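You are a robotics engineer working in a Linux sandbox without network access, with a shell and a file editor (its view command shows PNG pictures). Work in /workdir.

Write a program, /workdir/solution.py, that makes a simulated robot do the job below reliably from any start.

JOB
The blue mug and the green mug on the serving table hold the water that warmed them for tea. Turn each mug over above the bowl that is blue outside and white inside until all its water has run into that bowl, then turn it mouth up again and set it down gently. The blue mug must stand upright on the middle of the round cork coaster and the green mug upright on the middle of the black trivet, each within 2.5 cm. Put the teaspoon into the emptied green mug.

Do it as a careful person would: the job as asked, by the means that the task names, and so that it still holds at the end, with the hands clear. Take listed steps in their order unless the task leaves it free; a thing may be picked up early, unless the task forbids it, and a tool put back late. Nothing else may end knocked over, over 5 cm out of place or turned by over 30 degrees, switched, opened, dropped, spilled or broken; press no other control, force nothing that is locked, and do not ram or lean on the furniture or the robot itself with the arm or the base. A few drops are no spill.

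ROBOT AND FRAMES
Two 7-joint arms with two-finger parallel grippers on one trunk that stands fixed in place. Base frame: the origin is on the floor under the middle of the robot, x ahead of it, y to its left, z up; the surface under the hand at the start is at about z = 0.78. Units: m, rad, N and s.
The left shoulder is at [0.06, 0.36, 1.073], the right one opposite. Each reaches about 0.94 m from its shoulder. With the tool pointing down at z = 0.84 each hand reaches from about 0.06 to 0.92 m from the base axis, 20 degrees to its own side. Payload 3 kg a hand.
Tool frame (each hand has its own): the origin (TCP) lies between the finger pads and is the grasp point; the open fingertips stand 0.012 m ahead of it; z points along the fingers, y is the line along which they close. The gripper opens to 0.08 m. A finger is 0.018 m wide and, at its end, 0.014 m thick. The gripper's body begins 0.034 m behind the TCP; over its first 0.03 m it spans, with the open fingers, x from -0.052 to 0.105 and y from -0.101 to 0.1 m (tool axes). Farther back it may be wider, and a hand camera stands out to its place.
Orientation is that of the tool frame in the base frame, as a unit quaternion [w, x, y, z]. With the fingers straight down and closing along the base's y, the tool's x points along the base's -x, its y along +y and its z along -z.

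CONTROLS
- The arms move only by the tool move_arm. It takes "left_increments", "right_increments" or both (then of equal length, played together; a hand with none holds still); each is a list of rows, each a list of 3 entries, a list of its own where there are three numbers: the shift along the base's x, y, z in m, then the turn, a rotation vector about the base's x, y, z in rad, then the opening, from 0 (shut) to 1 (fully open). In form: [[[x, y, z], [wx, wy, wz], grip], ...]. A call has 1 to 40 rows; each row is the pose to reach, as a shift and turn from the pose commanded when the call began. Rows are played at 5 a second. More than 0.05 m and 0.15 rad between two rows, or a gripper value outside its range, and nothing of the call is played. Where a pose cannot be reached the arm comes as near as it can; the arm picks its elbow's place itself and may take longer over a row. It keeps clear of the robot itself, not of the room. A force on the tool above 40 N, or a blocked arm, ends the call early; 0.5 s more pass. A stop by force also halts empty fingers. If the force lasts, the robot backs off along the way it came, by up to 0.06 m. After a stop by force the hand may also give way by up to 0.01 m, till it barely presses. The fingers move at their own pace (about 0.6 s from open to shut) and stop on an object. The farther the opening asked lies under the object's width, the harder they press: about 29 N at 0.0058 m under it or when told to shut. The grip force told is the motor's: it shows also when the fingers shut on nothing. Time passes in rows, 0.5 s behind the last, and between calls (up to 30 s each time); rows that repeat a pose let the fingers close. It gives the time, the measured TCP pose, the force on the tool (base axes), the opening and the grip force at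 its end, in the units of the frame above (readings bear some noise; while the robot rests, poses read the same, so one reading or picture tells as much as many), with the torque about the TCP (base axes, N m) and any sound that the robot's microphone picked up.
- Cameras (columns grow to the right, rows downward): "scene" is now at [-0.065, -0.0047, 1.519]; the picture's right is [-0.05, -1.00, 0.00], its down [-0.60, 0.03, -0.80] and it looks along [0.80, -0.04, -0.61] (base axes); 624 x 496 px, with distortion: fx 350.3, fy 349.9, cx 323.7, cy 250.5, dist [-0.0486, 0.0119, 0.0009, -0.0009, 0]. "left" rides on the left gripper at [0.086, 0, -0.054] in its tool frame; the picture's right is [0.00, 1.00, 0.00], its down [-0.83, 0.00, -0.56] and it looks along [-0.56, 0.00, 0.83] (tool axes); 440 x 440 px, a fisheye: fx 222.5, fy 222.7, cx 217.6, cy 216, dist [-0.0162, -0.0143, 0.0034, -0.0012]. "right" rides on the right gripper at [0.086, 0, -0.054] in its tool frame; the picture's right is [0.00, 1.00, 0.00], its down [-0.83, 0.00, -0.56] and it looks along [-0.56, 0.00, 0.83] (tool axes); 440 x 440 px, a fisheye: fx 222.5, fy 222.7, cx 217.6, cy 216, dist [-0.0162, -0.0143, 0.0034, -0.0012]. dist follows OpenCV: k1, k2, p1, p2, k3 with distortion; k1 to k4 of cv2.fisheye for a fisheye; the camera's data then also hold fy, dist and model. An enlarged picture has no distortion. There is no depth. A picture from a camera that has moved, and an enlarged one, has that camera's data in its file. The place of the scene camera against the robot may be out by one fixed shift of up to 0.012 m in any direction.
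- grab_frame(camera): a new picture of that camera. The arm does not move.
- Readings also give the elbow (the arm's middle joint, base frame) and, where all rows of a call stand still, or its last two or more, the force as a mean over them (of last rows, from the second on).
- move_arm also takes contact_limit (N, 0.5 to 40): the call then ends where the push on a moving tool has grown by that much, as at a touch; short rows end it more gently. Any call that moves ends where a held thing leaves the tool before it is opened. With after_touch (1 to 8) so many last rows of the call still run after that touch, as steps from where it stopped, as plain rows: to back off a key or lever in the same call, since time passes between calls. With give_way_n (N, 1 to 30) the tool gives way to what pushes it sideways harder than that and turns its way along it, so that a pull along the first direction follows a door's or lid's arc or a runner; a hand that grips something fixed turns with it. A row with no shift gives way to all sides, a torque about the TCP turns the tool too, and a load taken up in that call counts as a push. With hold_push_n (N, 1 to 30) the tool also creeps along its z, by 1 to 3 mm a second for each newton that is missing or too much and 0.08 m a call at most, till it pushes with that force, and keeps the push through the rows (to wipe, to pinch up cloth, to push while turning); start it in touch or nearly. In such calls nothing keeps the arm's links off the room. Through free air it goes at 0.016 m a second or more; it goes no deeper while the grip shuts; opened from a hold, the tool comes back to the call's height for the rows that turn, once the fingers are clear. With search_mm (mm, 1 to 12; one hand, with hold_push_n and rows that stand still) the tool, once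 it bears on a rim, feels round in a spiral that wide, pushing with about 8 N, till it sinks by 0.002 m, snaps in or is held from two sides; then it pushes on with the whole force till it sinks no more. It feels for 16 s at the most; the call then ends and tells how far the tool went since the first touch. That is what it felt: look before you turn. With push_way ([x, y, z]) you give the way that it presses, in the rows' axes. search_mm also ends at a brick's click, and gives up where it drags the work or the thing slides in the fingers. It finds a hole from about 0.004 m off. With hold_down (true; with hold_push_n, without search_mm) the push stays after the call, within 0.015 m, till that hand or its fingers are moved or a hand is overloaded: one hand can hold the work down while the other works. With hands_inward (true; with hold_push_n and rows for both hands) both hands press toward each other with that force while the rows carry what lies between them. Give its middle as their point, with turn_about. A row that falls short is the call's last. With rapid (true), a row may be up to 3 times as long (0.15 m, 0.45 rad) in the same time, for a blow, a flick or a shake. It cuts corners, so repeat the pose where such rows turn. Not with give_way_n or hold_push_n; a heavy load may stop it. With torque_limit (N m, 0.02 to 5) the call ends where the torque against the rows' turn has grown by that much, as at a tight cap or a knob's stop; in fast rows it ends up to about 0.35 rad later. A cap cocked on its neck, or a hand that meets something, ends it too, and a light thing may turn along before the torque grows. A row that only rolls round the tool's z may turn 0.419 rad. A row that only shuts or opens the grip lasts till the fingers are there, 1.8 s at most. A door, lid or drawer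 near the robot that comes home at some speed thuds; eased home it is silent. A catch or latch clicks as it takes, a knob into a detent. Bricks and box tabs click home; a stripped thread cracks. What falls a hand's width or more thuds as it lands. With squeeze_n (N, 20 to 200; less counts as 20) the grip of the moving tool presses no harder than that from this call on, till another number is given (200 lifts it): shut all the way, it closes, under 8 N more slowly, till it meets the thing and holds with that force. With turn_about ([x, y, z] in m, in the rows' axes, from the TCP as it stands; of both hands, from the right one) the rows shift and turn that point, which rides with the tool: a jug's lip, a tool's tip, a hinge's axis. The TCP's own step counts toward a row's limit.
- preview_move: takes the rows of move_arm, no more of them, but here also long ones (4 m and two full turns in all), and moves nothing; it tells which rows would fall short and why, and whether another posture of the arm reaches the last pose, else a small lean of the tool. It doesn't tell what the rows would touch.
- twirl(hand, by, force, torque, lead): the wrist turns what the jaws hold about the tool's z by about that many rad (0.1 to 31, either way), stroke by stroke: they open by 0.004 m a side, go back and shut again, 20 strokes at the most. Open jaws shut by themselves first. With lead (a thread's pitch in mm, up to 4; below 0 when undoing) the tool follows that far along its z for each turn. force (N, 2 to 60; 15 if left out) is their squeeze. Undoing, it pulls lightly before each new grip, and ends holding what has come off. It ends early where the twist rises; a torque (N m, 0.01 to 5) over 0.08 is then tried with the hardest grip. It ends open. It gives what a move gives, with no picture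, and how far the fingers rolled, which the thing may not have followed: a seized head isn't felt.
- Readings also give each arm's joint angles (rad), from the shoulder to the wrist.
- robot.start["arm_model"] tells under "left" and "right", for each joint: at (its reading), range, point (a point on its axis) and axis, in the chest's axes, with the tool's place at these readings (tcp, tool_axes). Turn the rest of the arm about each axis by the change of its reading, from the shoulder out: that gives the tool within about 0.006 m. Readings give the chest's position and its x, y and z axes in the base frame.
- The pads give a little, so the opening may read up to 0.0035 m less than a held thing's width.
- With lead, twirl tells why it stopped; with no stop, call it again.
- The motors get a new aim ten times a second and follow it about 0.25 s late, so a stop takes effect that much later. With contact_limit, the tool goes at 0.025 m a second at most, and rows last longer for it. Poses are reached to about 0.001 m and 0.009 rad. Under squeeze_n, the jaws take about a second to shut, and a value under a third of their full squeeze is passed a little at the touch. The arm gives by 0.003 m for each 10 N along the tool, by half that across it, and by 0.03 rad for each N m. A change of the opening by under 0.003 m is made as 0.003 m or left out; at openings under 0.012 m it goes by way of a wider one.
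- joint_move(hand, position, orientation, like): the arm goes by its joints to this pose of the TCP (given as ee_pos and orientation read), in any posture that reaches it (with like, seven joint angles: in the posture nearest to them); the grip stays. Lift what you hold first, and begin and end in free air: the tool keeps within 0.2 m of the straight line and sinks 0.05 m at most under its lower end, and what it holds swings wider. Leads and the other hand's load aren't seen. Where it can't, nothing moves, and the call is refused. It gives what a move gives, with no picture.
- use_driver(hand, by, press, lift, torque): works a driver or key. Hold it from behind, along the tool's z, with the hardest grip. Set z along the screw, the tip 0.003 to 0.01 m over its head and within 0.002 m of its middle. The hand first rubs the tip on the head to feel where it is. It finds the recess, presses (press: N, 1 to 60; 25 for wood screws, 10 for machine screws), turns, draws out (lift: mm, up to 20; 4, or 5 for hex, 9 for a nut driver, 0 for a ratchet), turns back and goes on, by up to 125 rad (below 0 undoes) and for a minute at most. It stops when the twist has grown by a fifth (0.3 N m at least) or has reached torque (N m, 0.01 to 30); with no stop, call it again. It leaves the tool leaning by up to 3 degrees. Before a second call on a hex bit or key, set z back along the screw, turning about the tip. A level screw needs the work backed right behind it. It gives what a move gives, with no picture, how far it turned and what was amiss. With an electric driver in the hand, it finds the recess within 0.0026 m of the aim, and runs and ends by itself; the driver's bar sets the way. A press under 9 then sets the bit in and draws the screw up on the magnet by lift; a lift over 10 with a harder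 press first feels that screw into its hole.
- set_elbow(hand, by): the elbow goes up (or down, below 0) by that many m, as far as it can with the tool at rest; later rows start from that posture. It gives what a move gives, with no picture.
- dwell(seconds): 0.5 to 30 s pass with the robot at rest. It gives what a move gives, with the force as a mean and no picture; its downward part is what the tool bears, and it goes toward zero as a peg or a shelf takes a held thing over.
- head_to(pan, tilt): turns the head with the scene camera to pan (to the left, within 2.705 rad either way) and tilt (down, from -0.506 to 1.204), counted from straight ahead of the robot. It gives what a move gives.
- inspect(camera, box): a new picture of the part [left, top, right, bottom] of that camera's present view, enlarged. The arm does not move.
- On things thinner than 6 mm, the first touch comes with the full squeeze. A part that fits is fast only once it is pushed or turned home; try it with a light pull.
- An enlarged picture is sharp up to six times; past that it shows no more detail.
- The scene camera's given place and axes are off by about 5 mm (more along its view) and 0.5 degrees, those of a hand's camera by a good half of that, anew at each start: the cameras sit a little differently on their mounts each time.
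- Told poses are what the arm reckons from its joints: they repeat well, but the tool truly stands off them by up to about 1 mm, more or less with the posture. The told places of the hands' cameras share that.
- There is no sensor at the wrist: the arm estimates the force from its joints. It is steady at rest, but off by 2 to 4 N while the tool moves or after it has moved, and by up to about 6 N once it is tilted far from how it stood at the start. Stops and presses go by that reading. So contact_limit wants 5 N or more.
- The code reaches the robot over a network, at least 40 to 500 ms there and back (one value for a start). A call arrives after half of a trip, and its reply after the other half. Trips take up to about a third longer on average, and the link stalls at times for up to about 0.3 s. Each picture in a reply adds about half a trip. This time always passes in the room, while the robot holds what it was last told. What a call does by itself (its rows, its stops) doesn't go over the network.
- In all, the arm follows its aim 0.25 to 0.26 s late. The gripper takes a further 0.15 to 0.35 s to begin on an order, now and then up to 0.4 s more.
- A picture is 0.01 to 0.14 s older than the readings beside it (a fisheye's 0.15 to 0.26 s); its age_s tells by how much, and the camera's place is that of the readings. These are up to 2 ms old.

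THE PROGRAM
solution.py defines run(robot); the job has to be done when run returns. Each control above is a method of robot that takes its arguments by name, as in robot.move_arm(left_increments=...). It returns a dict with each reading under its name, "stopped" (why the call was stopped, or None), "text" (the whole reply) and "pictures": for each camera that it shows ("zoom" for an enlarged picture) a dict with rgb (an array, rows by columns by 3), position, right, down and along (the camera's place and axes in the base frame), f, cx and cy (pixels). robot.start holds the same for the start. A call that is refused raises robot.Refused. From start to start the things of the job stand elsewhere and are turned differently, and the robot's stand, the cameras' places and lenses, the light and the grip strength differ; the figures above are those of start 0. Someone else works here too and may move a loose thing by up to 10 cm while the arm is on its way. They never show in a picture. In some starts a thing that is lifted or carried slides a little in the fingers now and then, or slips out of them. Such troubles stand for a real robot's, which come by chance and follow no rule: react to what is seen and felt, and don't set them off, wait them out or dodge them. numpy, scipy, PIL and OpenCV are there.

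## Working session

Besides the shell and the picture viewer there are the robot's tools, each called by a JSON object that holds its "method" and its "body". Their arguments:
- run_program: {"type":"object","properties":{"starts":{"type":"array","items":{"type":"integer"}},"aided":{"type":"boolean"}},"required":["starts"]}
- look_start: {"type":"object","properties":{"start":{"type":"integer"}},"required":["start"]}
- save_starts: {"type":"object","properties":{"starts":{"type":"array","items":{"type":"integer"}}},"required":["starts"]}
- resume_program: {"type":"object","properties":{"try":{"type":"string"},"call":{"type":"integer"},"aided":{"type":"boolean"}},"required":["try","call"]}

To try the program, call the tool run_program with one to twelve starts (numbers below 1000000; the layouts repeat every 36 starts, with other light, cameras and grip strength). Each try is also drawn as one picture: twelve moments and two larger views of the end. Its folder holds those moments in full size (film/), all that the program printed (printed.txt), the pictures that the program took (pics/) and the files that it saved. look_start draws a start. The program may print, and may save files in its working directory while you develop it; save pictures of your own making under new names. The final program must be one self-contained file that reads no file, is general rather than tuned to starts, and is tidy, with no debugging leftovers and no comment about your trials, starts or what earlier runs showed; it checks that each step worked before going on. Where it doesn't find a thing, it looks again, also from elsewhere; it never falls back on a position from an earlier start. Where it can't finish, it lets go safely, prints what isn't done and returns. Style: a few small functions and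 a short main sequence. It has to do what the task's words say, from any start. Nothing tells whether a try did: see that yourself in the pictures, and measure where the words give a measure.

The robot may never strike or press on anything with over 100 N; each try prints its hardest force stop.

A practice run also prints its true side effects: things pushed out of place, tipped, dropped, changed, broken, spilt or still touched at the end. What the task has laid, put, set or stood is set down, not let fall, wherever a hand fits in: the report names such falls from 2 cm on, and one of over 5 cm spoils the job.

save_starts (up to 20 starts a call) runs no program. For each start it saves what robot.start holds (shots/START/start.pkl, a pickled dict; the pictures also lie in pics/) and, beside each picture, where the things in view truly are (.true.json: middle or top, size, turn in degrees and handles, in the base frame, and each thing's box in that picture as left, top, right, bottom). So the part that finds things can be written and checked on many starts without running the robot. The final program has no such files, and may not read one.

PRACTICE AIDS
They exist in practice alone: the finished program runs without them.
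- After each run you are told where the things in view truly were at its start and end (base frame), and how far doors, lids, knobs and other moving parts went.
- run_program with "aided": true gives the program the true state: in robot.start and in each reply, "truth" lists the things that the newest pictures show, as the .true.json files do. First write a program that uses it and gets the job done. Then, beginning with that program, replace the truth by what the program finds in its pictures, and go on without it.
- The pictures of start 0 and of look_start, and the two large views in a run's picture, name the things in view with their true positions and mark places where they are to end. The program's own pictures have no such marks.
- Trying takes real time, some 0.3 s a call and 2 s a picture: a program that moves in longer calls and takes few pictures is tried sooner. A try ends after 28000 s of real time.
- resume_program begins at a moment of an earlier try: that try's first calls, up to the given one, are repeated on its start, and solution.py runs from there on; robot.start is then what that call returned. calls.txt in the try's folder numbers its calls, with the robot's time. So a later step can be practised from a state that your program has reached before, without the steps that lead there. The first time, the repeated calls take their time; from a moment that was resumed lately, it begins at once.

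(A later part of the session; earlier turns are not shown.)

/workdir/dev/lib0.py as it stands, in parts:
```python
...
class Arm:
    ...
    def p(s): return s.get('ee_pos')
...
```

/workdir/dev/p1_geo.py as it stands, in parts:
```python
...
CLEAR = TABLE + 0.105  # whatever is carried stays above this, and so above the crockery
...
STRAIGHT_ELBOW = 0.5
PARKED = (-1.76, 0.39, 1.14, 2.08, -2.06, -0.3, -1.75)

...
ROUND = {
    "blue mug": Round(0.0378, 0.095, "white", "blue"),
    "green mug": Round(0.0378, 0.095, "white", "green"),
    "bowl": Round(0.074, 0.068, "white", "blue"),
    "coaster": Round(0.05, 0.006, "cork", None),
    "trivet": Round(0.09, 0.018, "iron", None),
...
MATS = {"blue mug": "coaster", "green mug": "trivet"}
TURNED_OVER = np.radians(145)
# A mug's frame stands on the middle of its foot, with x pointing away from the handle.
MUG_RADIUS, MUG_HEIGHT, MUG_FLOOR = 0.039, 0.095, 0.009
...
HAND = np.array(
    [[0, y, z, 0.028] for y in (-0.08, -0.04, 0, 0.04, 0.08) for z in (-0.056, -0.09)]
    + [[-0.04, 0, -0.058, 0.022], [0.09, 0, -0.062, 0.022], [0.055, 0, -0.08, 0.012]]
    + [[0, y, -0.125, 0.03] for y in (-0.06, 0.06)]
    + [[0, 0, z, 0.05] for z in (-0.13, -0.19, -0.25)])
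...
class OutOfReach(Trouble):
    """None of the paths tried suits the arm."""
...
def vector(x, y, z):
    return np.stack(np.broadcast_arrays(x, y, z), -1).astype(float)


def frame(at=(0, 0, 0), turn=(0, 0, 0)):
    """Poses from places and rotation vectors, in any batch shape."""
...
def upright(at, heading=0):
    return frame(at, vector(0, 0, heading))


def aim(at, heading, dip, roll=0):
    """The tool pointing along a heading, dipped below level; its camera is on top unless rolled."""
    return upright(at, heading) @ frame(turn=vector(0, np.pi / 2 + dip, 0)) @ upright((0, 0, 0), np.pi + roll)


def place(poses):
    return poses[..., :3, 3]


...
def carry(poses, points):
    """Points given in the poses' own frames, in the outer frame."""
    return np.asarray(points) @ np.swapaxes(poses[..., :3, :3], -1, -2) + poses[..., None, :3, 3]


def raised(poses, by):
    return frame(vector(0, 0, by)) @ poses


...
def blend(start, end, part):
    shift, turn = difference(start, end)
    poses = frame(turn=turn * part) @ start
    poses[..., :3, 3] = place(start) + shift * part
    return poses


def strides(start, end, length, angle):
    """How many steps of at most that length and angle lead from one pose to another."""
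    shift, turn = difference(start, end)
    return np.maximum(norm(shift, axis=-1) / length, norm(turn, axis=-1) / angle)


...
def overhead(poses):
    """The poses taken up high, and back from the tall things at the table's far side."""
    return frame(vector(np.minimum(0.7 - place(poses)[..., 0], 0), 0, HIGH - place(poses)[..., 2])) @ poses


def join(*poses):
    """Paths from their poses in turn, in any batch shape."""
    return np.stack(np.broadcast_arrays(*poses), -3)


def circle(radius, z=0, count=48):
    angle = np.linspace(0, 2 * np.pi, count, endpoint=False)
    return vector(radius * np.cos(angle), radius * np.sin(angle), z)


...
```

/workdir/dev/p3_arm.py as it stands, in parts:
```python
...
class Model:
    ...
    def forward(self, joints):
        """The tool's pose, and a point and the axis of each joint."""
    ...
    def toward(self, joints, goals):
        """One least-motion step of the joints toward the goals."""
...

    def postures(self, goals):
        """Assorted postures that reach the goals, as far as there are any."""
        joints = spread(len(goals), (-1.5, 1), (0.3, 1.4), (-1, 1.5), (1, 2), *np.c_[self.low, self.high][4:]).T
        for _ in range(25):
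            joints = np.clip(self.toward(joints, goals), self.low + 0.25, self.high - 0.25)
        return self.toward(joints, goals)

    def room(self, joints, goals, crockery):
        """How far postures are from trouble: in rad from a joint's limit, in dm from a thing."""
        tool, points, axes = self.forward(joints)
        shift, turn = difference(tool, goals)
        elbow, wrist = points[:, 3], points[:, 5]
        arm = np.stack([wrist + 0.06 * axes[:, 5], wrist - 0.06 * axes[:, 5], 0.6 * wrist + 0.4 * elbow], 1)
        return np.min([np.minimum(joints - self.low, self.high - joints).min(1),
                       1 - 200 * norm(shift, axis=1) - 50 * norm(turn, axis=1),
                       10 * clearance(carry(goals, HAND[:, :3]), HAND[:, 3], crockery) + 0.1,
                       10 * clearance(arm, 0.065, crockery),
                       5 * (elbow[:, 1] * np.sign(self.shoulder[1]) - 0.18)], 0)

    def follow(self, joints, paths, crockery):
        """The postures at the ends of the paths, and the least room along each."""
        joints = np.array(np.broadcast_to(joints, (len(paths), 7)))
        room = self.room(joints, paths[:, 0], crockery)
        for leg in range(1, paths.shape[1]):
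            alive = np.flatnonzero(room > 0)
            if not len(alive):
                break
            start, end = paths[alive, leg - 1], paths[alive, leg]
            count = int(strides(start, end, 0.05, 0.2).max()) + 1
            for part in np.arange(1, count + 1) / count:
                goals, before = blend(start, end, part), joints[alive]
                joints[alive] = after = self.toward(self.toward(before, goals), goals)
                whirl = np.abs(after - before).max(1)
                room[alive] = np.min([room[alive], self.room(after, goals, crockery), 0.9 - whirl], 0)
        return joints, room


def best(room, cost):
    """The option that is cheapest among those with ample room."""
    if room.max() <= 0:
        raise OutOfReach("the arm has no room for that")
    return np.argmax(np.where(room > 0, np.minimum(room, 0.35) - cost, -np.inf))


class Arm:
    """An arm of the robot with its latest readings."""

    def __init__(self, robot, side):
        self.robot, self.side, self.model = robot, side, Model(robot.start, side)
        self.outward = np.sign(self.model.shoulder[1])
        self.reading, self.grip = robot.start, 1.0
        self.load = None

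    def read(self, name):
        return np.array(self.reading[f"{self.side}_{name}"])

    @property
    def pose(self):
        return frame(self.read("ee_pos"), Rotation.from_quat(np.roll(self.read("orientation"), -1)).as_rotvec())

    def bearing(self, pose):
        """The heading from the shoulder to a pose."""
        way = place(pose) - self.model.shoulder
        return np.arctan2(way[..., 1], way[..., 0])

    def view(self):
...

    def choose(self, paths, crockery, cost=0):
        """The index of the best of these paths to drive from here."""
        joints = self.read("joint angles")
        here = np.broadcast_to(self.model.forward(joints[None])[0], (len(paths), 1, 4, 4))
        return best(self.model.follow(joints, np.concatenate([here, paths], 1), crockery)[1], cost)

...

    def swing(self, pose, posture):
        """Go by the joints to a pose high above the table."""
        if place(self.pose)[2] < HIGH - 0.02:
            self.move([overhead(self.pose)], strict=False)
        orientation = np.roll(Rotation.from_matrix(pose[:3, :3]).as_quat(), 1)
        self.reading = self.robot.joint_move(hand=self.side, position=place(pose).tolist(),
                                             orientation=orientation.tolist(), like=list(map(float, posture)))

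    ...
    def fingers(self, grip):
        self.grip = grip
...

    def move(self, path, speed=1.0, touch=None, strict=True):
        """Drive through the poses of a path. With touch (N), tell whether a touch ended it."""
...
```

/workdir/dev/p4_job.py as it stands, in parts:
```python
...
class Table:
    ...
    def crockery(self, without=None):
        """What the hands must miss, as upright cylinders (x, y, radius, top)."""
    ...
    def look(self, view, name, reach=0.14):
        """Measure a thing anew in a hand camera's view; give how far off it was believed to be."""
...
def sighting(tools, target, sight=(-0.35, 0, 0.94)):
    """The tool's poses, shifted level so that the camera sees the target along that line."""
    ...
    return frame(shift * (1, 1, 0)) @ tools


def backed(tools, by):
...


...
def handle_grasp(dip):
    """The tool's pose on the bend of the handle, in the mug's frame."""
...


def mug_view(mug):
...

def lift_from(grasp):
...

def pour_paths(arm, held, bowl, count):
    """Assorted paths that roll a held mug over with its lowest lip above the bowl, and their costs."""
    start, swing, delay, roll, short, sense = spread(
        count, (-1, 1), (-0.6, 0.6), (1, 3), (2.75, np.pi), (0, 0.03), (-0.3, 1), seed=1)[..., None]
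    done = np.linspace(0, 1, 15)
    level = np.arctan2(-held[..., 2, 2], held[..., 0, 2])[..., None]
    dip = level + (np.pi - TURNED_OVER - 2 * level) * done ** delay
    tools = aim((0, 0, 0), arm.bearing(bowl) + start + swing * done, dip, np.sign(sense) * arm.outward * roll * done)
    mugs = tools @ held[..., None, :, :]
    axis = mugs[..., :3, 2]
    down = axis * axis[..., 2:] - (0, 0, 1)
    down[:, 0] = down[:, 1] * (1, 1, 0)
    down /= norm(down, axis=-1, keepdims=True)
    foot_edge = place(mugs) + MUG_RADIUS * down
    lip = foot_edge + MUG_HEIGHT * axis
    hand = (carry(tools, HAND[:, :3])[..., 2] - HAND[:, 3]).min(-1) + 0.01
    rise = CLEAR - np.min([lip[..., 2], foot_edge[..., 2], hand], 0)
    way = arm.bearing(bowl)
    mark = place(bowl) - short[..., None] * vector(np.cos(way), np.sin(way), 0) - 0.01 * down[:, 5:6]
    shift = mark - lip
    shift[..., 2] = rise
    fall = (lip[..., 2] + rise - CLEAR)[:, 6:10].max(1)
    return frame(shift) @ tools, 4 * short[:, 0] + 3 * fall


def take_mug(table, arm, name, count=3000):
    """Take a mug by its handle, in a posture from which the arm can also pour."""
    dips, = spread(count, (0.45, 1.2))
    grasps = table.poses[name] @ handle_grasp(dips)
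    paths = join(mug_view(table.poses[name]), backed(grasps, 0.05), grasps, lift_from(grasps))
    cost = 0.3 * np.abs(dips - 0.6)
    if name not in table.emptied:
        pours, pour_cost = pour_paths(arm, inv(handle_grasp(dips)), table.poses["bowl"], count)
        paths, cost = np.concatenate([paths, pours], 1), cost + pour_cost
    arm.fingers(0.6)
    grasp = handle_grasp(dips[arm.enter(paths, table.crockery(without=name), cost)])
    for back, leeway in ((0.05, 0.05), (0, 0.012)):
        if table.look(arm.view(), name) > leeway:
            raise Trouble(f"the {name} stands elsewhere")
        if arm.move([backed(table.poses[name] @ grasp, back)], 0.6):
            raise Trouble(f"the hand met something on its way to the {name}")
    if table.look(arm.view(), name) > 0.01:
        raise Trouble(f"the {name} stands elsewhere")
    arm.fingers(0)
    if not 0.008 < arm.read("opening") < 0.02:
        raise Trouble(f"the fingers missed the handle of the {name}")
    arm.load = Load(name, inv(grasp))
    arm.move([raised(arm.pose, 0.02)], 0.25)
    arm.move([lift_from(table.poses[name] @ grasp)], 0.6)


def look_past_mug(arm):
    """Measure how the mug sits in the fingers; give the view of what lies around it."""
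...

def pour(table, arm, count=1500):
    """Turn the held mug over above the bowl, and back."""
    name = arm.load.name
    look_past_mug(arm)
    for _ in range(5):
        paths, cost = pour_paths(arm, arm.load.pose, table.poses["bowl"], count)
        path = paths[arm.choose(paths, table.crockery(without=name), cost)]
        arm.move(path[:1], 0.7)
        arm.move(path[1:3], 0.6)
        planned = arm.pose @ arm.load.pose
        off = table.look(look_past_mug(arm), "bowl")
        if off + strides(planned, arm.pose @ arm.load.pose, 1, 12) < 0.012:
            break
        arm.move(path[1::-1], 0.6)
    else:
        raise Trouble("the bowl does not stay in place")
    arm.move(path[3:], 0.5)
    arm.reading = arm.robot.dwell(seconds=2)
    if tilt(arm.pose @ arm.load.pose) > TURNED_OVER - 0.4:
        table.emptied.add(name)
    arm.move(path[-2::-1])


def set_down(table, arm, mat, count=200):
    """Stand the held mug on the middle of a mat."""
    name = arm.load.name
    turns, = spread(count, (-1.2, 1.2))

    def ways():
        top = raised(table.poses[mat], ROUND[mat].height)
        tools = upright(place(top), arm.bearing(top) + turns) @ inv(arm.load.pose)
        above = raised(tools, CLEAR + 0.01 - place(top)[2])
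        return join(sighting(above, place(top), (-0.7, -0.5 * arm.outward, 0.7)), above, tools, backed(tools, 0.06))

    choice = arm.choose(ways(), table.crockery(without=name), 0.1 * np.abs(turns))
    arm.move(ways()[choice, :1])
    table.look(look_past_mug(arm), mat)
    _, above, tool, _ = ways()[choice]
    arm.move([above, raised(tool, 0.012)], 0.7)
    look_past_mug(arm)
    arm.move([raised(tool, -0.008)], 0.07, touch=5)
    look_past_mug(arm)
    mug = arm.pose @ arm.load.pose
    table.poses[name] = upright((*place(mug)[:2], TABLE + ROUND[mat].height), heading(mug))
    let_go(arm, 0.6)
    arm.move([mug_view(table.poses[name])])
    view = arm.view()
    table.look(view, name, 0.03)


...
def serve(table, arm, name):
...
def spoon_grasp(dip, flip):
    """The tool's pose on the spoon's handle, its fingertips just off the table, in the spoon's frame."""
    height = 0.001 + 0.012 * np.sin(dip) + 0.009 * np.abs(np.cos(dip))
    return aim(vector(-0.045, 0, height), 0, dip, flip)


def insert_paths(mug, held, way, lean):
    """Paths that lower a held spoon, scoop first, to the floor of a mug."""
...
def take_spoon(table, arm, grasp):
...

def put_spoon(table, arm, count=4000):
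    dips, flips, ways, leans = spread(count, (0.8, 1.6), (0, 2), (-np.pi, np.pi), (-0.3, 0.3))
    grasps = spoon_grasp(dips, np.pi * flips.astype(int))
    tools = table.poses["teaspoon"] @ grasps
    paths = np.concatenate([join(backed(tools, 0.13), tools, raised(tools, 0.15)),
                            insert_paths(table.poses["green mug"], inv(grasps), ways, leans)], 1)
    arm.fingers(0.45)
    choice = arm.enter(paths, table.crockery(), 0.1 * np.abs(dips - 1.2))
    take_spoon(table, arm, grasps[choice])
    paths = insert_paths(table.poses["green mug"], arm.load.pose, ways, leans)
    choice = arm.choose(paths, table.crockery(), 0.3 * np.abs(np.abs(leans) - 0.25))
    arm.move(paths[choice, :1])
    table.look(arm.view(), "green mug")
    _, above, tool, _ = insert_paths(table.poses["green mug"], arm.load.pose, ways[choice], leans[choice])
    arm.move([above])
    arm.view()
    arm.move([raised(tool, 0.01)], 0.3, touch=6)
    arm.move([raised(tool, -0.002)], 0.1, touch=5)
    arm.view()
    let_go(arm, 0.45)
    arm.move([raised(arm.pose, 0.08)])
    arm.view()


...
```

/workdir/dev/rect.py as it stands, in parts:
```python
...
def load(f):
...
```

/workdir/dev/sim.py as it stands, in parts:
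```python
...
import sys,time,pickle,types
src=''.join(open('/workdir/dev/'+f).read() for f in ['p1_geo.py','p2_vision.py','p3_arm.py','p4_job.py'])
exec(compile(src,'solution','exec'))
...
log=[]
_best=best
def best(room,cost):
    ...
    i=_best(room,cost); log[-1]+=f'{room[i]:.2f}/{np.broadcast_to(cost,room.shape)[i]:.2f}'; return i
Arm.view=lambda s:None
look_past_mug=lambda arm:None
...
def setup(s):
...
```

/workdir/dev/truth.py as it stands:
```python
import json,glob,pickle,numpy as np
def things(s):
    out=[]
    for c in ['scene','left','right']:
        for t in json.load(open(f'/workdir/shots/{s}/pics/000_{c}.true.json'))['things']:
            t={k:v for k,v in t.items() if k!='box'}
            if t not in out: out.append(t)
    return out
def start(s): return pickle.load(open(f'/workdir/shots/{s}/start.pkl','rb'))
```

```bash
cd /workdir/dev; python3 - <<'E'
s=open('p3_arm.py').read()
a=s.index('    def postures(self, goals):'); b=s.index('    def room(self')
s=s[:a]+'''    def reach(self, joints, goals):
        """Postures near these that reach the goals, as far as there are any."""
        for _ in range(16):
            joints = np.clip(self.toward(joints, goals), self.low + 0.2, self.high - 0.2)
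        return self.toward(joints, goals)

'''+s[b:]
a=s.index('    def follow(self'); b=s.index('class Arm:')
s=s[:a]+'''    def follow(self, joints, paths, crockery):
        """The postures at the ends of the paths, and the least room along each.

        Where there is none, the value lies the farther below zero the sooner the path fails.
        """
        joints = np.array(np.broadcast_to(joints, (len(paths), 7)))
        room = self.room(joints, paths[:, 0], crockery)
        for leg in range(1, paths.shape[1]):
            alive = room > 0
            room[~alive] -= 0.1
            start, end = paths[alive, leg - 1], paths[alive, leg]
            count = int(strides(start, end, 0.04, 0.15).max()) + 1 if alive.any() else 0
            for part in np.linspace(0, 1, count + 1)[1:]:
                goals, before = blend(start, end, part), joints[alive]
                joints[alive] = after = self.toward(self.toward(before, goals), goals)
                whirl = np.abs(after - before).max(1)
                room[alive] = np.min([room[alive], self.room(after, goals, crockery), 0.65 - whirl], 0)
        return joints, room


def search(rate, ranges):
    """Ever finer random search for values with ample room and little cost.

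    rate takes a row of trial values for each range, and gives their rooms and costs.
    """
    random, (low, high) = np.random.default_rng(0), np.transpose(ranges)
    count = 40 * len(ranges)
    values = random.uniform(low, high, (6 * count, len(ranges)))
    for scatter in (0.15, 0.1, 0.07, 0.05, 0.03, 0.02, 0):
        room, cost = rate(values.T)
        order = np.argsort(np.where(room > 0, cost - np.minimum(room, 0.35), 9 - room))
        leaders = values[order[:count // 10]]
        offspring = random.normal(random.choice(leaders, count), scatter * (high - low))
        values = np.r_[leaders, np.clip(offspring, low, high)]
    if room[order[0]] < 0.08:
        raise OutOfReach("the arm has no room for that")
    return leaders[0]


'''+s[b:]
a=s.index('    def choose(self'); b=s.index('    def swing(self')
s=s[:a]+'''    def choose(self, options, ranges, crockery):
        """The values within the ranges for which options gives the best path to drive from here."""
        joints = self.read("joint angles")
        here = self.model.forward(joints[None])[0]

        def rate(values):
            paths, cost = options(*values)
            return self.model.follow(joints, chain(here, paths), crockery)[1], cost

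        return search(rate, ranges)

    def enter(self, options, ranges, crockery):
        """Like choose, but in any posture; the arm takes it and goes to the start of the path."""

        def trace(values):
            paths, cost = options(*values[7:])
            backward = chain(overhead(paths[:, :1]), paths)[:, ::-1]
            return *self.model.follow(self.model.reach(values[:7].T, backward[:, 0]), backward, crockery), cost

        values = search(lambda values: trace(values)[1:], POSTURES + ranges)
        start = options(*values[7:])[0][0]
        self.swing(overhead(start), trace(values[:, None])[0][0])
        self.move([start])
        return values[7:]

'''+s[b:]
open('p3_arm.py','w').write(s)

s=open('p1_geo.py').read()
s=s.replace('''def circle(''','''def chain(*paths):
    """Paths one after the other, in any batch shape."""
    return join(*(pose for path in paths for pose in np.moveaxis(path, -3, 0)))


def circle(''')
s=s.replace('''PARKED =''','''POSTURES = ((-1.5, 1), (0.3, 1.4), (-1, 1.5), (1, 2), (-2.7, 2.7), (-0.4, 2.9), (-3.4, 1.9))
PARKED =''')
s=s.replace('TURNED_OVER = np.radians(145)\n','')
open('p1_geo.py','w').write(s)

s=open('p4_job.py').read()
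a=s.index('def pour_paths('); b=s.index('    for back, leeway in ((0.05, 0.05), (0, 0.012)):')
s=s[:a]+'''# The ways of pouring: heading, its change, how late the tool levels out, its roll and which way,
# the mug's tilt in the end, and how far the lip stays short of the bowl's middle.
POURS = ((-1, 1), (-0.6, 0.6), (1, 3), (2.75, np.pi), (-0.3, 1), (2.3, 2.7), (0, 0.03))


def pour_path(arm, held, bowl, manner):
    """A path that rolls a held mug over with its lowest lip above the bowl, and its cost."""
    start, swing, delay, roll, sense, turned, short = np.asarray(manner)[..., None]
    done, way = np.linspace(0, 1, 15), arm.bearing(bowl)
    level = np.arctan2(-held[..., 2, 2], held[..., 0, 2])[..., None]
    dip = level + (np.pi - turned - 2 * level) * done ** delay
    tools = aim((0, 0, 0), way + start + swing * done, dip, np.copysign(roll, sense * arm.outward) * done)
    mugs = tools @ held[..., None, :, :]
    axis = mugs[..., :3, 2]
    down = axis * axis[..., 2:] - (0, 0, 1)
    down[..., 0, :] = down[..., 1, :] * (1, 1, 0)
    down /= norm(down, axis=-1, keepdims=True)
    heel = place(mugs) + MUG_RADIUS * down
    lip = heel + MUG_HEIGHT * axis
    hand = (carry(tools, HAND[:, :3])[..., 2] - HAND[:, 3]).min(-1) + 0.01
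    rise = CLEAR - np.min([lip[..., 2], heel[..., 2], hand], 0)
    shift = place(bowl) - short[..., None] * vector(np.cos(way), np.sin(way), 0) - 0.01 * down[..., 5:6, :] - lip
    shift[..., 2] = rise
    fall = (lip[..., 2] + rise - CLEAR)[..., 6:10].max(-1)
    return frame(shift) @ tools, 3 * fall + 3 * short[..., 0] - 0.15 * turned[..., 0]


def take_mug(table, arm, name):
    """Take a mug by its handle, in a posture from which the arm can also pour."""

    def options(dip, *manner):
        grasp = table.poses[name] @ handle_grasp(dip)
        path = join(mug_view(table.poses[name]), backed(grasp, 0.05), grasp, lift_from(grasp))
        onward, cost = pour_path(arm, inv(handle_grasp(dip)), table.poses["bowl"], manner)
        return chain(path, onward), cost + 0.3 * np.abs(dip - 0.6)

    arm.fingers(0.6)
    grasp = handle_grasp(arm.enter(options, ((0.45, 1.2), *POURS), table.crockery(without=name))[0])
'''+s[b:]
s=s.replace('def pour(table, arm, count=1500):','def pour(table, arm):')
s=s.replace('''        paths, cost = pour_paths(arm, arm.load.pose, table.poses["bowl"], count)
        path = paths[arm.choose(paths, table.crockery(without=name), cost)]
''','''        path, _ = options(*arm.choose(options, POURS, table.crockery(without=name)))
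''')
s=s.replace('''    name = arm.load.name
    look_past_mug(arm)
    for _ in range(5):''','''    name = arm.load.name

    def options(*manner):
        return pour_path(arm, arm.load.pose, table.poses["bowl"], manner)

    look_past_mug(arm)
    for _ in range(5):''')
s=s.replace("> TURNED_OVER - 0.4","> 2")
a=s.index('def set_down('); b=s.index('    arm.move([above, raised(tool, 0.012)], 0.7)')
s=s[:a]+'''def set_down(table, arm, mat):
    """Stand the held mug on the middle of a mat."""
    name = arm.load.name

    def options(turn):
        top = raised(table.poses[mat], ROUND[mat].height)
        tool = upright(place(top), arm.bearing(top) + turn) @ inv(arm.load.pose)
        above = raised(tool, CLEAR + 0.01 - place(top)[2])
        return join(sighting(above, place(top), (-0.7, -0.5 * arm.outward, 0.7)), above, tool, backed(tool, 0.06)), 0.1 * np.abs(turn)

    turn, = arm.choose(options, ((-1.2, 1.2),), table.crockery(without=name))
    arm.move(options(turn)[0][:1])
    table.look(look_past_mug(arm), mat)
    _, above, tool, _ = options(turn)[0]
'''+s[b:]
a=s.index('def put_spoon('); b=s.index('    arm.move([above])\n')
s=s[:a]+'''def put_spoon(table, arm):
    def insertion(held, way, lean):
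        return insert_paths(table.poses["green mug"], held, way, lean), 0.3 * np.abs(np.abs(lean) - 0.25)

    def options(dip, flip, way, lean):
        grasp = spoon_grasp(dip, flip)
        tool = table.poses["teaspoon"] @ grasp
        onward, cost = insertion(inv(grasp), way, lean)
        return chain(join(backed(tool, 0.13), tool, raised(tool, 0.15)), onward), cost + 0.1 * np.abs(dip - 1.2)

    ways = ((-4, 4), (-0.3, 0.3))
    arm.fingers(0.45)
    take_spoon(table, arm, spoon_grasp(*arm.enter(options, ((0.8, 1.6), (-1, 1), *ways), table.crockery())[:2]))
    manner = arm.choose(lambda *manner: insertion(arm.load.pose, *manner), ways, table.crockery())
    arm.move(insertion(arm.load.pose, *manner)[0][:1])
    table.look(arm.view(), "green mug")
    _, above, tool, _ = insertion(arm.load.pose, *manner)[0]
'''+s[b:]
s=s.replace("return aim(vector(-0.045, 0, height), 0, dip, flip)","return aim(vector(-0.045, 0, height), 0, dip, np.pi * (flip > 0))")
open('p4_job.py','w').write(s)

s=open('sim.py').read()
a=s.index('_best=best'); b=s.index('Arm.view=')
s=s[:a]+'''_search=search
def search(rate,ranges):
    v=_search(rate,ranges); r,c=rate(v[:,None]); log.append(f'{r[0]:.2f}/{np.ravel(c)[0]:.2f}')
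    if len(v)==15: log.append(f'a{np.degrees(v[7]):.0f}')
    if len(v)==7: log.append(f'[h{np.degrees(v[0]):.0f}{np.degrees(v[1]):+.0f} s{np.sign(v[4]):.0f} T{np.degrees(v[5]):.0f} sh{v[6]*1e3:.0f}]')
    if len(v)==11: log.append(f'd{np.degrees(v[7]):.0f}{"f" if v[8]>0 else ""}')
    return v
'''+s[b:]
open('sim.py','w').write(s)
E
cat > simall.sh <<'E'
export OMP_NUM_THREADS=1 OPENBLAS_NUM_THREADS=1; cd /workdir/dev; (python3 sim.py $(seq 0 17) > o1 2>&1 &  python3 sim.py $(seq 18 35) > o2 2>&1; wait); cat o1 o2
E
sh simall.sh
```

```text
0 0.32/-0.23 a37 0.34/-0.24 [h39-10 s1 T151 sh0] 0.35/0.03 | 0.35/-0.24 a34 0.35/-0.24 [h-15-13 s1 T150 sh0] 0.35/0.03 | 0.34/0.00 d70 0.35/0.01 | min 0.29 rows 479 25s
1 0.34/-0.20 a39 0.35/-0.23 [h18+30 s-1 T146 sh0] 0.35/0.02 | 0.30/-0.23 a33 0.29/-0.26 [h-57+32 s1 T154 sh0] 0.34/0.03 | 0.33/0.02 d73 0.35/0.03 | min 0.29 rows 506 27s
2 0.25/-0.19 a33 0.28/-0.18 [h-4-13 s-1 T133 sh14] 0.13/0.02 | 0.28/-0.22 a39 !!the right arm falls short | 0.35/0.00 d69 0.35/0.00 | min 0.00 rows 324 21s
3 0.36/-0.26 a37 0.48/-0.30 [h-41+6 s1 T155 sh0] 0.35/0.05 | 0.20/-0.22 a38 0.27/-0.24 [h-13-13 s1 T149 sh0] 0.35/0.02 | 0.35/0.00 d69 0.35/0.00 | min 0.20 rows 516 25s
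4 0.34/-0.19 a34 0.32/-0.22 [h-10-5 s-1 T132 sh4] 0.16/0.01 | 0.35/-0.23 a35 0.36/-0.25 [h-31+7 s1 T151 sh3] 0.35/0.03 | 0.35/0.00 d69 0.35/0.00 | min 0.17 rows 497 23s
5 0.36/-0.28 a32 0.44/-0.30 [h-57+12 s1 T155 sh0] 0.35/0.05 | 0.35/-0.19 a30 0.30/-0.21 [h-8-28 s-1 T132 sh4] 0.35/0.03 | 0.10/0.04 d46 0.45/0.00 | min 0.29 rows 523 27s
6 0.46/-0.28 a34 0.48/-0.30 [h-37-2 s1 T155 sh0] 0.35/0.04 | 0.35/-0.20 a27 0.35/-0.25 [h-1-28 s-1 T134 sh0] 0.35/0.03 | 0.18/0.03 d86 0.18/0.00 | min 0.22 rows 516 20s
7 0.21/-0.24 a40 0.30/-0.24 [h-31+17 s1 T150 sh15] 0.30/0.04 | 0.35/-0.25 a34 0.34/-0.26 [h-15-14 s1 T155 sh0] 0.35/0.03 | 0.35/0.01 d64 0.38/0.00 | min 0.21 rows 501 20s
8 0.33/-0.26 a39 0.36/-0.30 [h-44+1 s1 T155 sh0] 0.35/0.04 | 0.35/-0.20 a27 0.36/-0.24 [h-5-31 s-1 T135 sh0] 0.35/0.03 | 0.35/0.00 d67 0.36/0.00 | min 0.29 rows 520 21s
9 0.36/-0.29 a35 0.35/-0.30 [h-51+22 s1 T155 sh0] 0.35/0.05 | 0.31/-0.16 a30 0.31/-0.24 [h2+14 s-1 T137 sh0] 0.28/0.03 | 0.35/0.00 d69 0.30/0.00 | min 0.27 rows 518 21s
10 0.36/-0.15 a43 0.35/-0.22 [h56+1 s-1 T146 sh6] 0.35/0.01 | 0.31/-0.11 a26 0.28/-0.21 [h2+6 s-1 T133 sh10] 0.25/0.04 | 0.35/0.00 d69 0.35/0.00 | min 0.28 rows 507 20s
11 0.25/-0.13 a59 0.38/-0.26 [h41-2 s1 T154 sh0] 0.41/0.00 | 0.28/-0.21 a31 0.29/-0.21 [h12-34 s-1 T132 sh4] !!the arm has no room for that | 0.27/0.03 d54 0.45/0.00 | min 0.00 rows 460 22s
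12 0.35/-0.16 a40 0.36/-0.20 [h20+32 s-1 T140 sh1] 0.35/0.02 | 0.31/-0.19 a28 0.35/-0.23 [h-0-15 s-1 T132 sh1] 0.35/0.03 | 0.32/0.02 d61 0.32/0.00 | min 0.29 rows 521 21s
13 0.30/-0.25 a36 0.33/-0.25 [h41-16 s1 T155 sh0] 0.35/0.02 | 0.23/-0.20 a35 0.22/-0.23 [h-34+16 s1 T151 sh8] 0.24/0.01 | 0.35/0.00 d69 0.35/0.00 | min 0.23 rows 497 19s
14 0.34/-0.23 a38 0.36/-0.27 [h24+5 s1 T154 sh0] 0.35/0.02 | 0.21/-0.24 a34 !!the arm has no room for that | !!the arm has no room for that | min 0.07 rows 223 16s
15 0.35/-0.26 a35 0.36/-0.27 [h52-26 s1 T152 sh0] 0.35/0.03 | 0.21/-0.23 a32 0.23/-0.24 [h-14-2 s1 T148 sh2] 0.35/0.03 | !!the arm has no room for that | min 0.22 rows 385 18s
16 0.36/-0.28 a33 0.42/-0.30 [h-27-13 s1 T155 sh0] 0.35/0.04 | 0.31/-0.19 a31 0.34/-0.21 [h3-21 s-1 T132 sh4] 0.35/0.03 | 0.19/0.04 d47 0.33/0.00 | min 0.29 rows 515 21s
17 0.35/-0.23 a31 0.32/-0.26 [h29-4 s1 T155 sh0] 0.35/0.03 | 0.34/-0.24 a34 0.33/-0.24 [h-18-8 s1 T152 sh2] 0.35/0.03 | 0.34/0.02 d60 0.36/0.00 | min 0.29 rows 485 22s
18 0.29/-0.20 a48 0.34/-0.25 [h28+2 s1 T152 sh2] 0.35/0.01 | 0.35/-0.20 a32 0.35/-0.21 [h8-34 s-1 T134 sh0] 0.30/0.06 | 0.13/0.04 d90 0.13/0.00 | min 0.00 rows 484 25s
19 0.32/-0.23 a39 0.35/-0.26 [h19+14 s1 T154 sh0] 0.35/0.02 | 0.26/-0.19 a35 0.25/-0.22 [h18-2 s-1 T132 sh0] 0.28/0.02 | 0.15/0.04 d92f 0.17/0.00 | min 0.25 rows 511 27s
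20 0.36/-0.26 a35 0.41/-0.30 [h-32-5 s1 T155 sh0] 0.35/0.04 | 0.35/-0.20 a26 0.38/-0.25 [h-10-8 s-1 T134 sh0] 0.35/0.03 | 0.07/0.02 d80 0.20/0.00 | min 0.25 rows 505 27s
21 0.33/-0.24 a35 0.35/-0.24 [h13+32 s-1 T147 sh3] 0.35/0.03 | 0.18/-0.26 a34 0.24/-0.22 [h-16-1 s1 T145 sh2] 0.35/0.03 | !!the arm has no room for that | min 0.25 rows 386 21s
22 0.37/-0.25 a37 0.35/-0.23 [h-26-7 s1 T154 sh18] 0.29/0.04 | 0.34/-0.23 a37 0.32/-0.26 [h-11-18 s1 T155 sh0] 0.35/0.02 | 0.35/0.00 d69 0.31/0.00 | min 0.29 rows 501 26s
23 0.35/-0.26 a36 0.36/-0.28 [h-18-13 s1 T154 sh2] 0.35/0.05 | 0.26/-0.22 a34 0.25/-0.22 [h-26+9 s1 T144 sh0] 0.35/0.03 | 0.17/0.02 d81 0.24/0.00 | min 0.24 rows 507 21s
24 0.39/-0.26 a33 0.42/-0.30 [h-5-34 s1 T155 sh0] 0.25/0.04 | 0.18/-0.24 a34 0.22/-0.20 [h-32+16 s1 T146 sh9] 0.35/0.03 | !!the arm has no room for that | min 0.22 rows 394 17s
25 0.35/-0.27 a34 0.50/-0.30 [h-20-34 s1 T155 sh0] 0.35/0.05 | 0.18/-0.15 a32 0.28/-0.17 [h1+14 s-1 T136 sh22] 0.27/0.02 | !!the arm has no room for that | min 0.26 rows 396 18s
26 0.23/-0.23 a36 0.20/-0.22 [h-24+6 s1 T154 sh24] 0.34/0.04 | 0.19/-0.17 a35 0.21/-0.15 [h-37+23 s1 T143 sh26] 0.23/0.01 | 0.35/0.00 d69 0.35/0.00 | min 0.21 rows 497 17s
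27 0.37/-0.26 a39 0.50/-0.30 [h-24-24 s1 T155 sh0] 0.35/0.04 | 0.26/-0.16 a36 !!the arm has no room for that | 0.25/0.02 d80 0.25/0.00 | min 0.00 rows 344 19s
28 0.35/-0.24 a34 0.34/-0.26 [h37-11 s1 T154 sh4] 0.35/0.03 | 0.36/-0.22 a32 0.35/-0.22 [h-7-27 s-1 T143 sh0] 0.35/0.03 | 0.35/0.00 d69 0.32/0.00 | min 0.29 rows 495 21s
29 0.36/-0.28 a34 0.34/-0.30 [h-15-29 s1 T155 sh0] 0.35/0.04 | 0.26/-0.14 a30 0.29/-0.13 [h2+13 s-1 T134 sh30] 0.30/0.03 | 0.35/0.00 d69 0.35/0.00 | min 0.29 rows 511 20s
30 0.34/-0.23 a43 0.39/-0.29 [h-37+6 s1 T154 sh1] 0.35/0.03 | 0.36/-0.21 a34 0.32/-0.23 [h-57+34 s1 T146 sh2] 0.35/0.02 | 0.09/0.00 d70 0.35/0.00 | min 0.21 rows 507 21s
31 0.48/-0.29 a35 0.46/-0.30 [h-26-24 s1 T155 sh0] 0.35/0.05 | 0.36/-0.20 a29 0.34/-0.22 [h-9-29 s-1 T134 sh5] 0.35/0.03 | 0.35/0.00 d69 0.35/0.00 | min 0.29 rows 518 21s
32 0.35/-0.21 a34 0.35/-0.22 [h-18-7 s1 T154 sh24] 0.35/0.05 | 0.36/-0.21 a26 0.35/-0.25 [h-10-13 s-1 T136 sh0] 0.35/0.03 | !!the arm has no room for that | min 0.29 rows 403 17s
33 0.35/-0.28 a37 0.47/-0.30 [h-33-18 s1 T155 sh0] 0.35/0.02 | 0.35/-0.20 a29 0.37/-0.23 [h7+14 s-1 T134 sh0] 0.35/0.03 | !!the arm has no room for that | min 0.29 rows 390 20s
34 0.47/-0.28 a35 0.41/-0.29 [h-25-21 s1 T155 sh0] 0.35/0.05 | 0.18/-0.24 a32 0.19/-0.24 [h-14-2 s1 T148 sh0] 0.35/0.03 | 0.31/0.02 d60 0.35/0.00 | min 0.19 rows 513 20s
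35 0.35/-0.23 a40 0.48/-0.30 [h-53+22 s1 T155 sh0] 0.35/0.04 | 0.26/-0.20 a33 0.26/-0.21 [h9-29 s-1 T132 sh1] 0.28/0.03 | 0.25/0.02 d81 0.24/0.00 | min 0.27 rows 525 21s
```

```bash
cd /workdir/dev; cat > s2.py <<'E'
import sys
a=sys.argv[1:]; sys.argv=sys.argv[:1]
exec(open('sim.py').read().split("if __name__")[0])
for s in map(int,a):
    R,T=setup(s)
    om=R.move_arm
    def ma(**kw):
        r=om(**kw); q=R.q['right']; M=R.M['right']; t,p,ax=M.forward(q[None]); J=np.concatenate([np.cross(ax,place(t)[:,None]-p),0.3*ax],2)[0]
        print('  ',len(kw['right_increments']),r['right_ee_pos'],q,'el',p[0,3],'sv %.3f'%np.linalg.svd(J)[1][-1]); return r
    R.move_arm=ma
    oj=R.joint_move
    def jm(**kw):
        r=oj(**kw); print('jm',np.array(kw['like']),R.q['right']); return r
    R.joint_move=jm
    try: serve(T,T.right,'green mug')
    except Trouble as e: print(e)
    print(log)
E
python3 s2.py 2 11 14 27
```

```text
   4 [ 0.6  -0.6   1.08] [-1.79  0.42  1.18  2.09 -2.06 -0.28 -1.77] el [ 0.1  -0.53  1.35] sv 0.036
jm [-2.22  0.38  2.3   2.51 -2.    0.27 -1.29] [-2.22  0.38  2.3   2.51 -2.    0.27 -1.29]
   6 [ 0.57 -0.28  0.97] [-1.77  0.08  1.9   2.47 -2.64  0.31 -0.47] el [ 0.14 -0.37  1.39] sv 0.035
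   7 [ 0.58 -0.27  0.88] [-2.29 -0.28  2.49  2.36 -2.86  0.3   0.09] el [ 0.2  -0.28  1.36] sv 0.068
the right arm falls short
['0.28/-0.22', 'a39']
   4 [ 0.6  -0.6   1.08] [-1.79  0.42  1.18  2.09 -2.06 -0.28 -1.77] el [ 0.1  -0.53  1.35] sv 0.036
jm [-0.55 -0.21  0.77  2.37 -1.8   0.1  -1.1 ] [-0.55 -0.21  0.77  2.37 -1.8   0.1  -1.1 ]
   6 [ 0.59 -0.18  0.97] [-0.48  0.09  0.81  2.38 -2.27  0.4  -0.7 ] el [ 0.16 -0.35  1.38] sv 0.076
   8 [ 0.59 -0.18  0.87] [-0.42  0.4   0.78  2.4  -2.52  0.75 -0.57] el [ 0.25 -0.38  1.34] sv 0.119
   5 [ 0.63 -0.18  0.85] [-0.39  0.57  0.72  2.25 -2.57  0.77 -0.64] el [ 0.29 -0.39  1.31] sv 0.122
   4 [ 0.63 -0.18  0.85] [-0.39  0.57  0.72  2.25 -2.57  0.77 -0.64] el [ 0.29 -0.39  1.31] sv 0.122
   5 [ 0.63 -0.18  0.87] [-0.4   0.51  0.74  2.26 -2.53  0.73 -0.65] el [ 0.27 -0.39  1.32] sv 0.118
   8 [ 0.61 -0.18  0.96] [-0.48  0.21  0.81  2.33 -2.37  0.52 -0.67] el [ 0.19 -0.36  1.37] sv 0.091
   20 [0.68 0.18 0.95] [ 0.28  0.98  0.44  1.21 -2.05 -0.11 -1.58] el [ 0.34 -0.24  1.19] sv 0.024
   9 [0.66 0.21 0.97] [ 0.2   0.97  0.64  1.32 -2.04  0.11 -1.21] el [ 0.34 -0.25  1.2 ] sv 0.041
   25 [0.69 0.24 0.96] [ 0.19  1.16  0.92  1.21 -2.19  0.52  0.12] el [ 0.35 -0.24  1.15] sv 0.081
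   25 [0.7  0.2  0.98] [ 0.01  1.21  1.16  1.45 -2.56  0.96  1.66] el [ 0.37 -0.28  1.15] sv 0.128
   31 [0.68 0.18 0.95] [ 0.27  0.98  0.46  1.22 -2.04 -0.1  -1.59] el [ 0.34 -0.24  1.19] sv 0.024
the arm has no room for that
['0.28/-0.22', 'a39', '0.28/-0.21', 'a31', '0.29/-0.21', '[h12-34 s-1 T132 sh4]']
   4 [ 0.6  -0.6   1.08] [-1.79  0.42  1.18  2.09 -2.06 -0.29 -1.77] el [ 0.1  -0.53  1.35] sv 0.036
jm [-1.86  0.5   2.2   2.55 -1.88  0.58 -1.35] [-1.86  0.5   2.2   2.55 -1.88  0.58 -1.35]
   6 [ 0.55 -0.2   0.97] [-1.53  0.15  1.84  2.52 -2.3   0.46 -0.73] el [ 0.14 -0.38  1.39] sv 0.045
   8 [ 0.56 -0.2   0.88] [-1.79 -0.39  2.19  2.4  -2.71  0.38  0.11] el [ 0.16 -0.21  1.35] sv 0.080
   5 [ 0.6  -0.2   0.85] [-1.97 -0.55  2.34  2.25 -2.8   0.37  0.25] el [ 0.2  -0.19  1.31] sv 0.091
   4 [ 0.6  -0.2   0.85] [-1.97 -0.55  2.34  2.25 -2.8   0.37  0.25] el [ 0.2  -0.19  1.31] sv 0.091
   5 [ 0.6  -0.2   0.87] [-1.93 -0.5   2.29  2.25 -2.79  0.34  0.21] el [ 0.19 -0.2   1.32] sv 0.085
   8 [ 0.58 -0.2   0.96] [-1.54 -0.27  1.85  2.33 -2.61  0.2  -0.13] el [ 0.14 -0.25  1.37] sv 0.055
the arm has no room for that
['0.28/-0.22', 'a39', '0.28/-0.21', 'a31', '0.29/-0.21', '[h12-34 s-1 T132 sh4]', '0.21/-0.24', 'a34']
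   4 [ 0.6  -0.6   1.08] [-1.79  0.42  1.18  2.09 -2.06 -0.28 -1.77] el [ 0.1  -0.53  1.35] sv 0.036
jm [-1.93  0.41  2.13  2.48 -1.93  0.42 -1.34] [-1.93  0.41  2.13  2.48 -1.93  0.42 -1.34]
   6 [ 0.58 -0.24  0.97] [-1.27  0.14  1.47  2.44 -2.44  0.38 -0.66] el [ 0.15 -0.38  1.38] sv 0.038
   8 [ 0.59 -0.24  0.88] [-0.93  0.54  1.11  2.45 -2.58  0.71 -0.79] el [ 0.23 -0.47  1.33] sv 0.119
   5 [ 0.63 -0.24  0.85] [-0.82  0.7   0.99  2.31 -2.62  0.73 -0.87] el [ 0.27 -0.49  1.29] sv 0.122
   4 [ 0.63 -0.24  0.85] [-0.82  0.7   0.99  2.31 -2.62  0.73 -0.87] el [ 0.27 -0.49  1.29] sv 0.122
   5 [ 0.63 -0.24  0.87] [-0.85  0.64  1.02  2.32 -2.58  0.7  -0.87] el [ 0.26 -0.48  1.3 ] sv 0.118
   8 [ 0.61 -0.24  0.96] [-1.06  0.31  1.25  2.38 -2.4   0.46 -0.84] el [ 0.19 -0.43  1.37] sv 0.083
   24 [0.73 0.19 0.95] [ 0.05  1.26  0.95  1.17 -1.57  0.24 -2.5 ] el [ 0.37 -0.28  1.12] sv 0.058
   9 [0.72 0.21 0.97] [ 0.07  1.25  0.96  1.17 -1.56  0.26 -2.05] el [ 0.37 -0.27  1.13] sv 0.060
   24 [0.74 0.23 0.96] [ 0.17  1.39  0.99  0.95 -1.48  0.17 -0.88] el [ 0.36 -0.24  1.08] sv 0.048
   23 [0.77 0.17 0.98] [ 0.1   1.47  0.95  0.92 -1.39 -0.19  0.25] el [ 0.37 -0.26  1.06] sv 0.016
   28 [0.73 0.19 0.95] [ 0.05  1.26  0.95  1.17 -1.57  0.24 -2.5 ] el [ 0.37 -0.28  1.12] sv 0.059
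   18 [ 0.71 -0.28  0.96] [-0.61  0.43  0.79  2.09 -2.03  0.61 -1.04] el [ 0.24 -0.42  1.34] sv 0.101
   13 [ 0.66 -0.41  0.88] [-0.82  0.48  0.73  2.23 -2.52  0.57 -0.71] el [ 0.24 -0.47  1.32] sv 0.101
   12 [ 0.66 -0.41  0.86] [-0.81  0.54  0.72  2.22 -2.56  0.61 -0.7 ] el [ 0.25 -0.48  1.31] sv 0.107
   4 [ 0.66 -0.41  0.86] [-0.81  0.54  0.72  2.22 -2.56  0.61 -0.7 ] el [ 0.25 -0.48  1.31] sv 0.107
   7 [ 0.61 -0.39  0.89] [-0.87  0.32  0.8   2.39 -2.53  0.57 -0.6 ] el [ 0.21 -0.44  1.35] sv 0.099
   6 [ 0.61 -0.39  0.99] [-0.92  0.05  0.82  2.36 -2.36  0.3  -0.65] el [ 0.15 -0.38  1.39] sv 0.063
['0.28/-0.22', 'a39', '0.28/-0.21', 'a31', '0.29/-0.21', '[h12-34 s-1 T132 sh4]', '0.21/-0.24', 'a34', '0.20/-0.17', 'a35', '0.29/-0.15', '[h11+6 s-1 T133 sh21]', '0.31/0.02']
```

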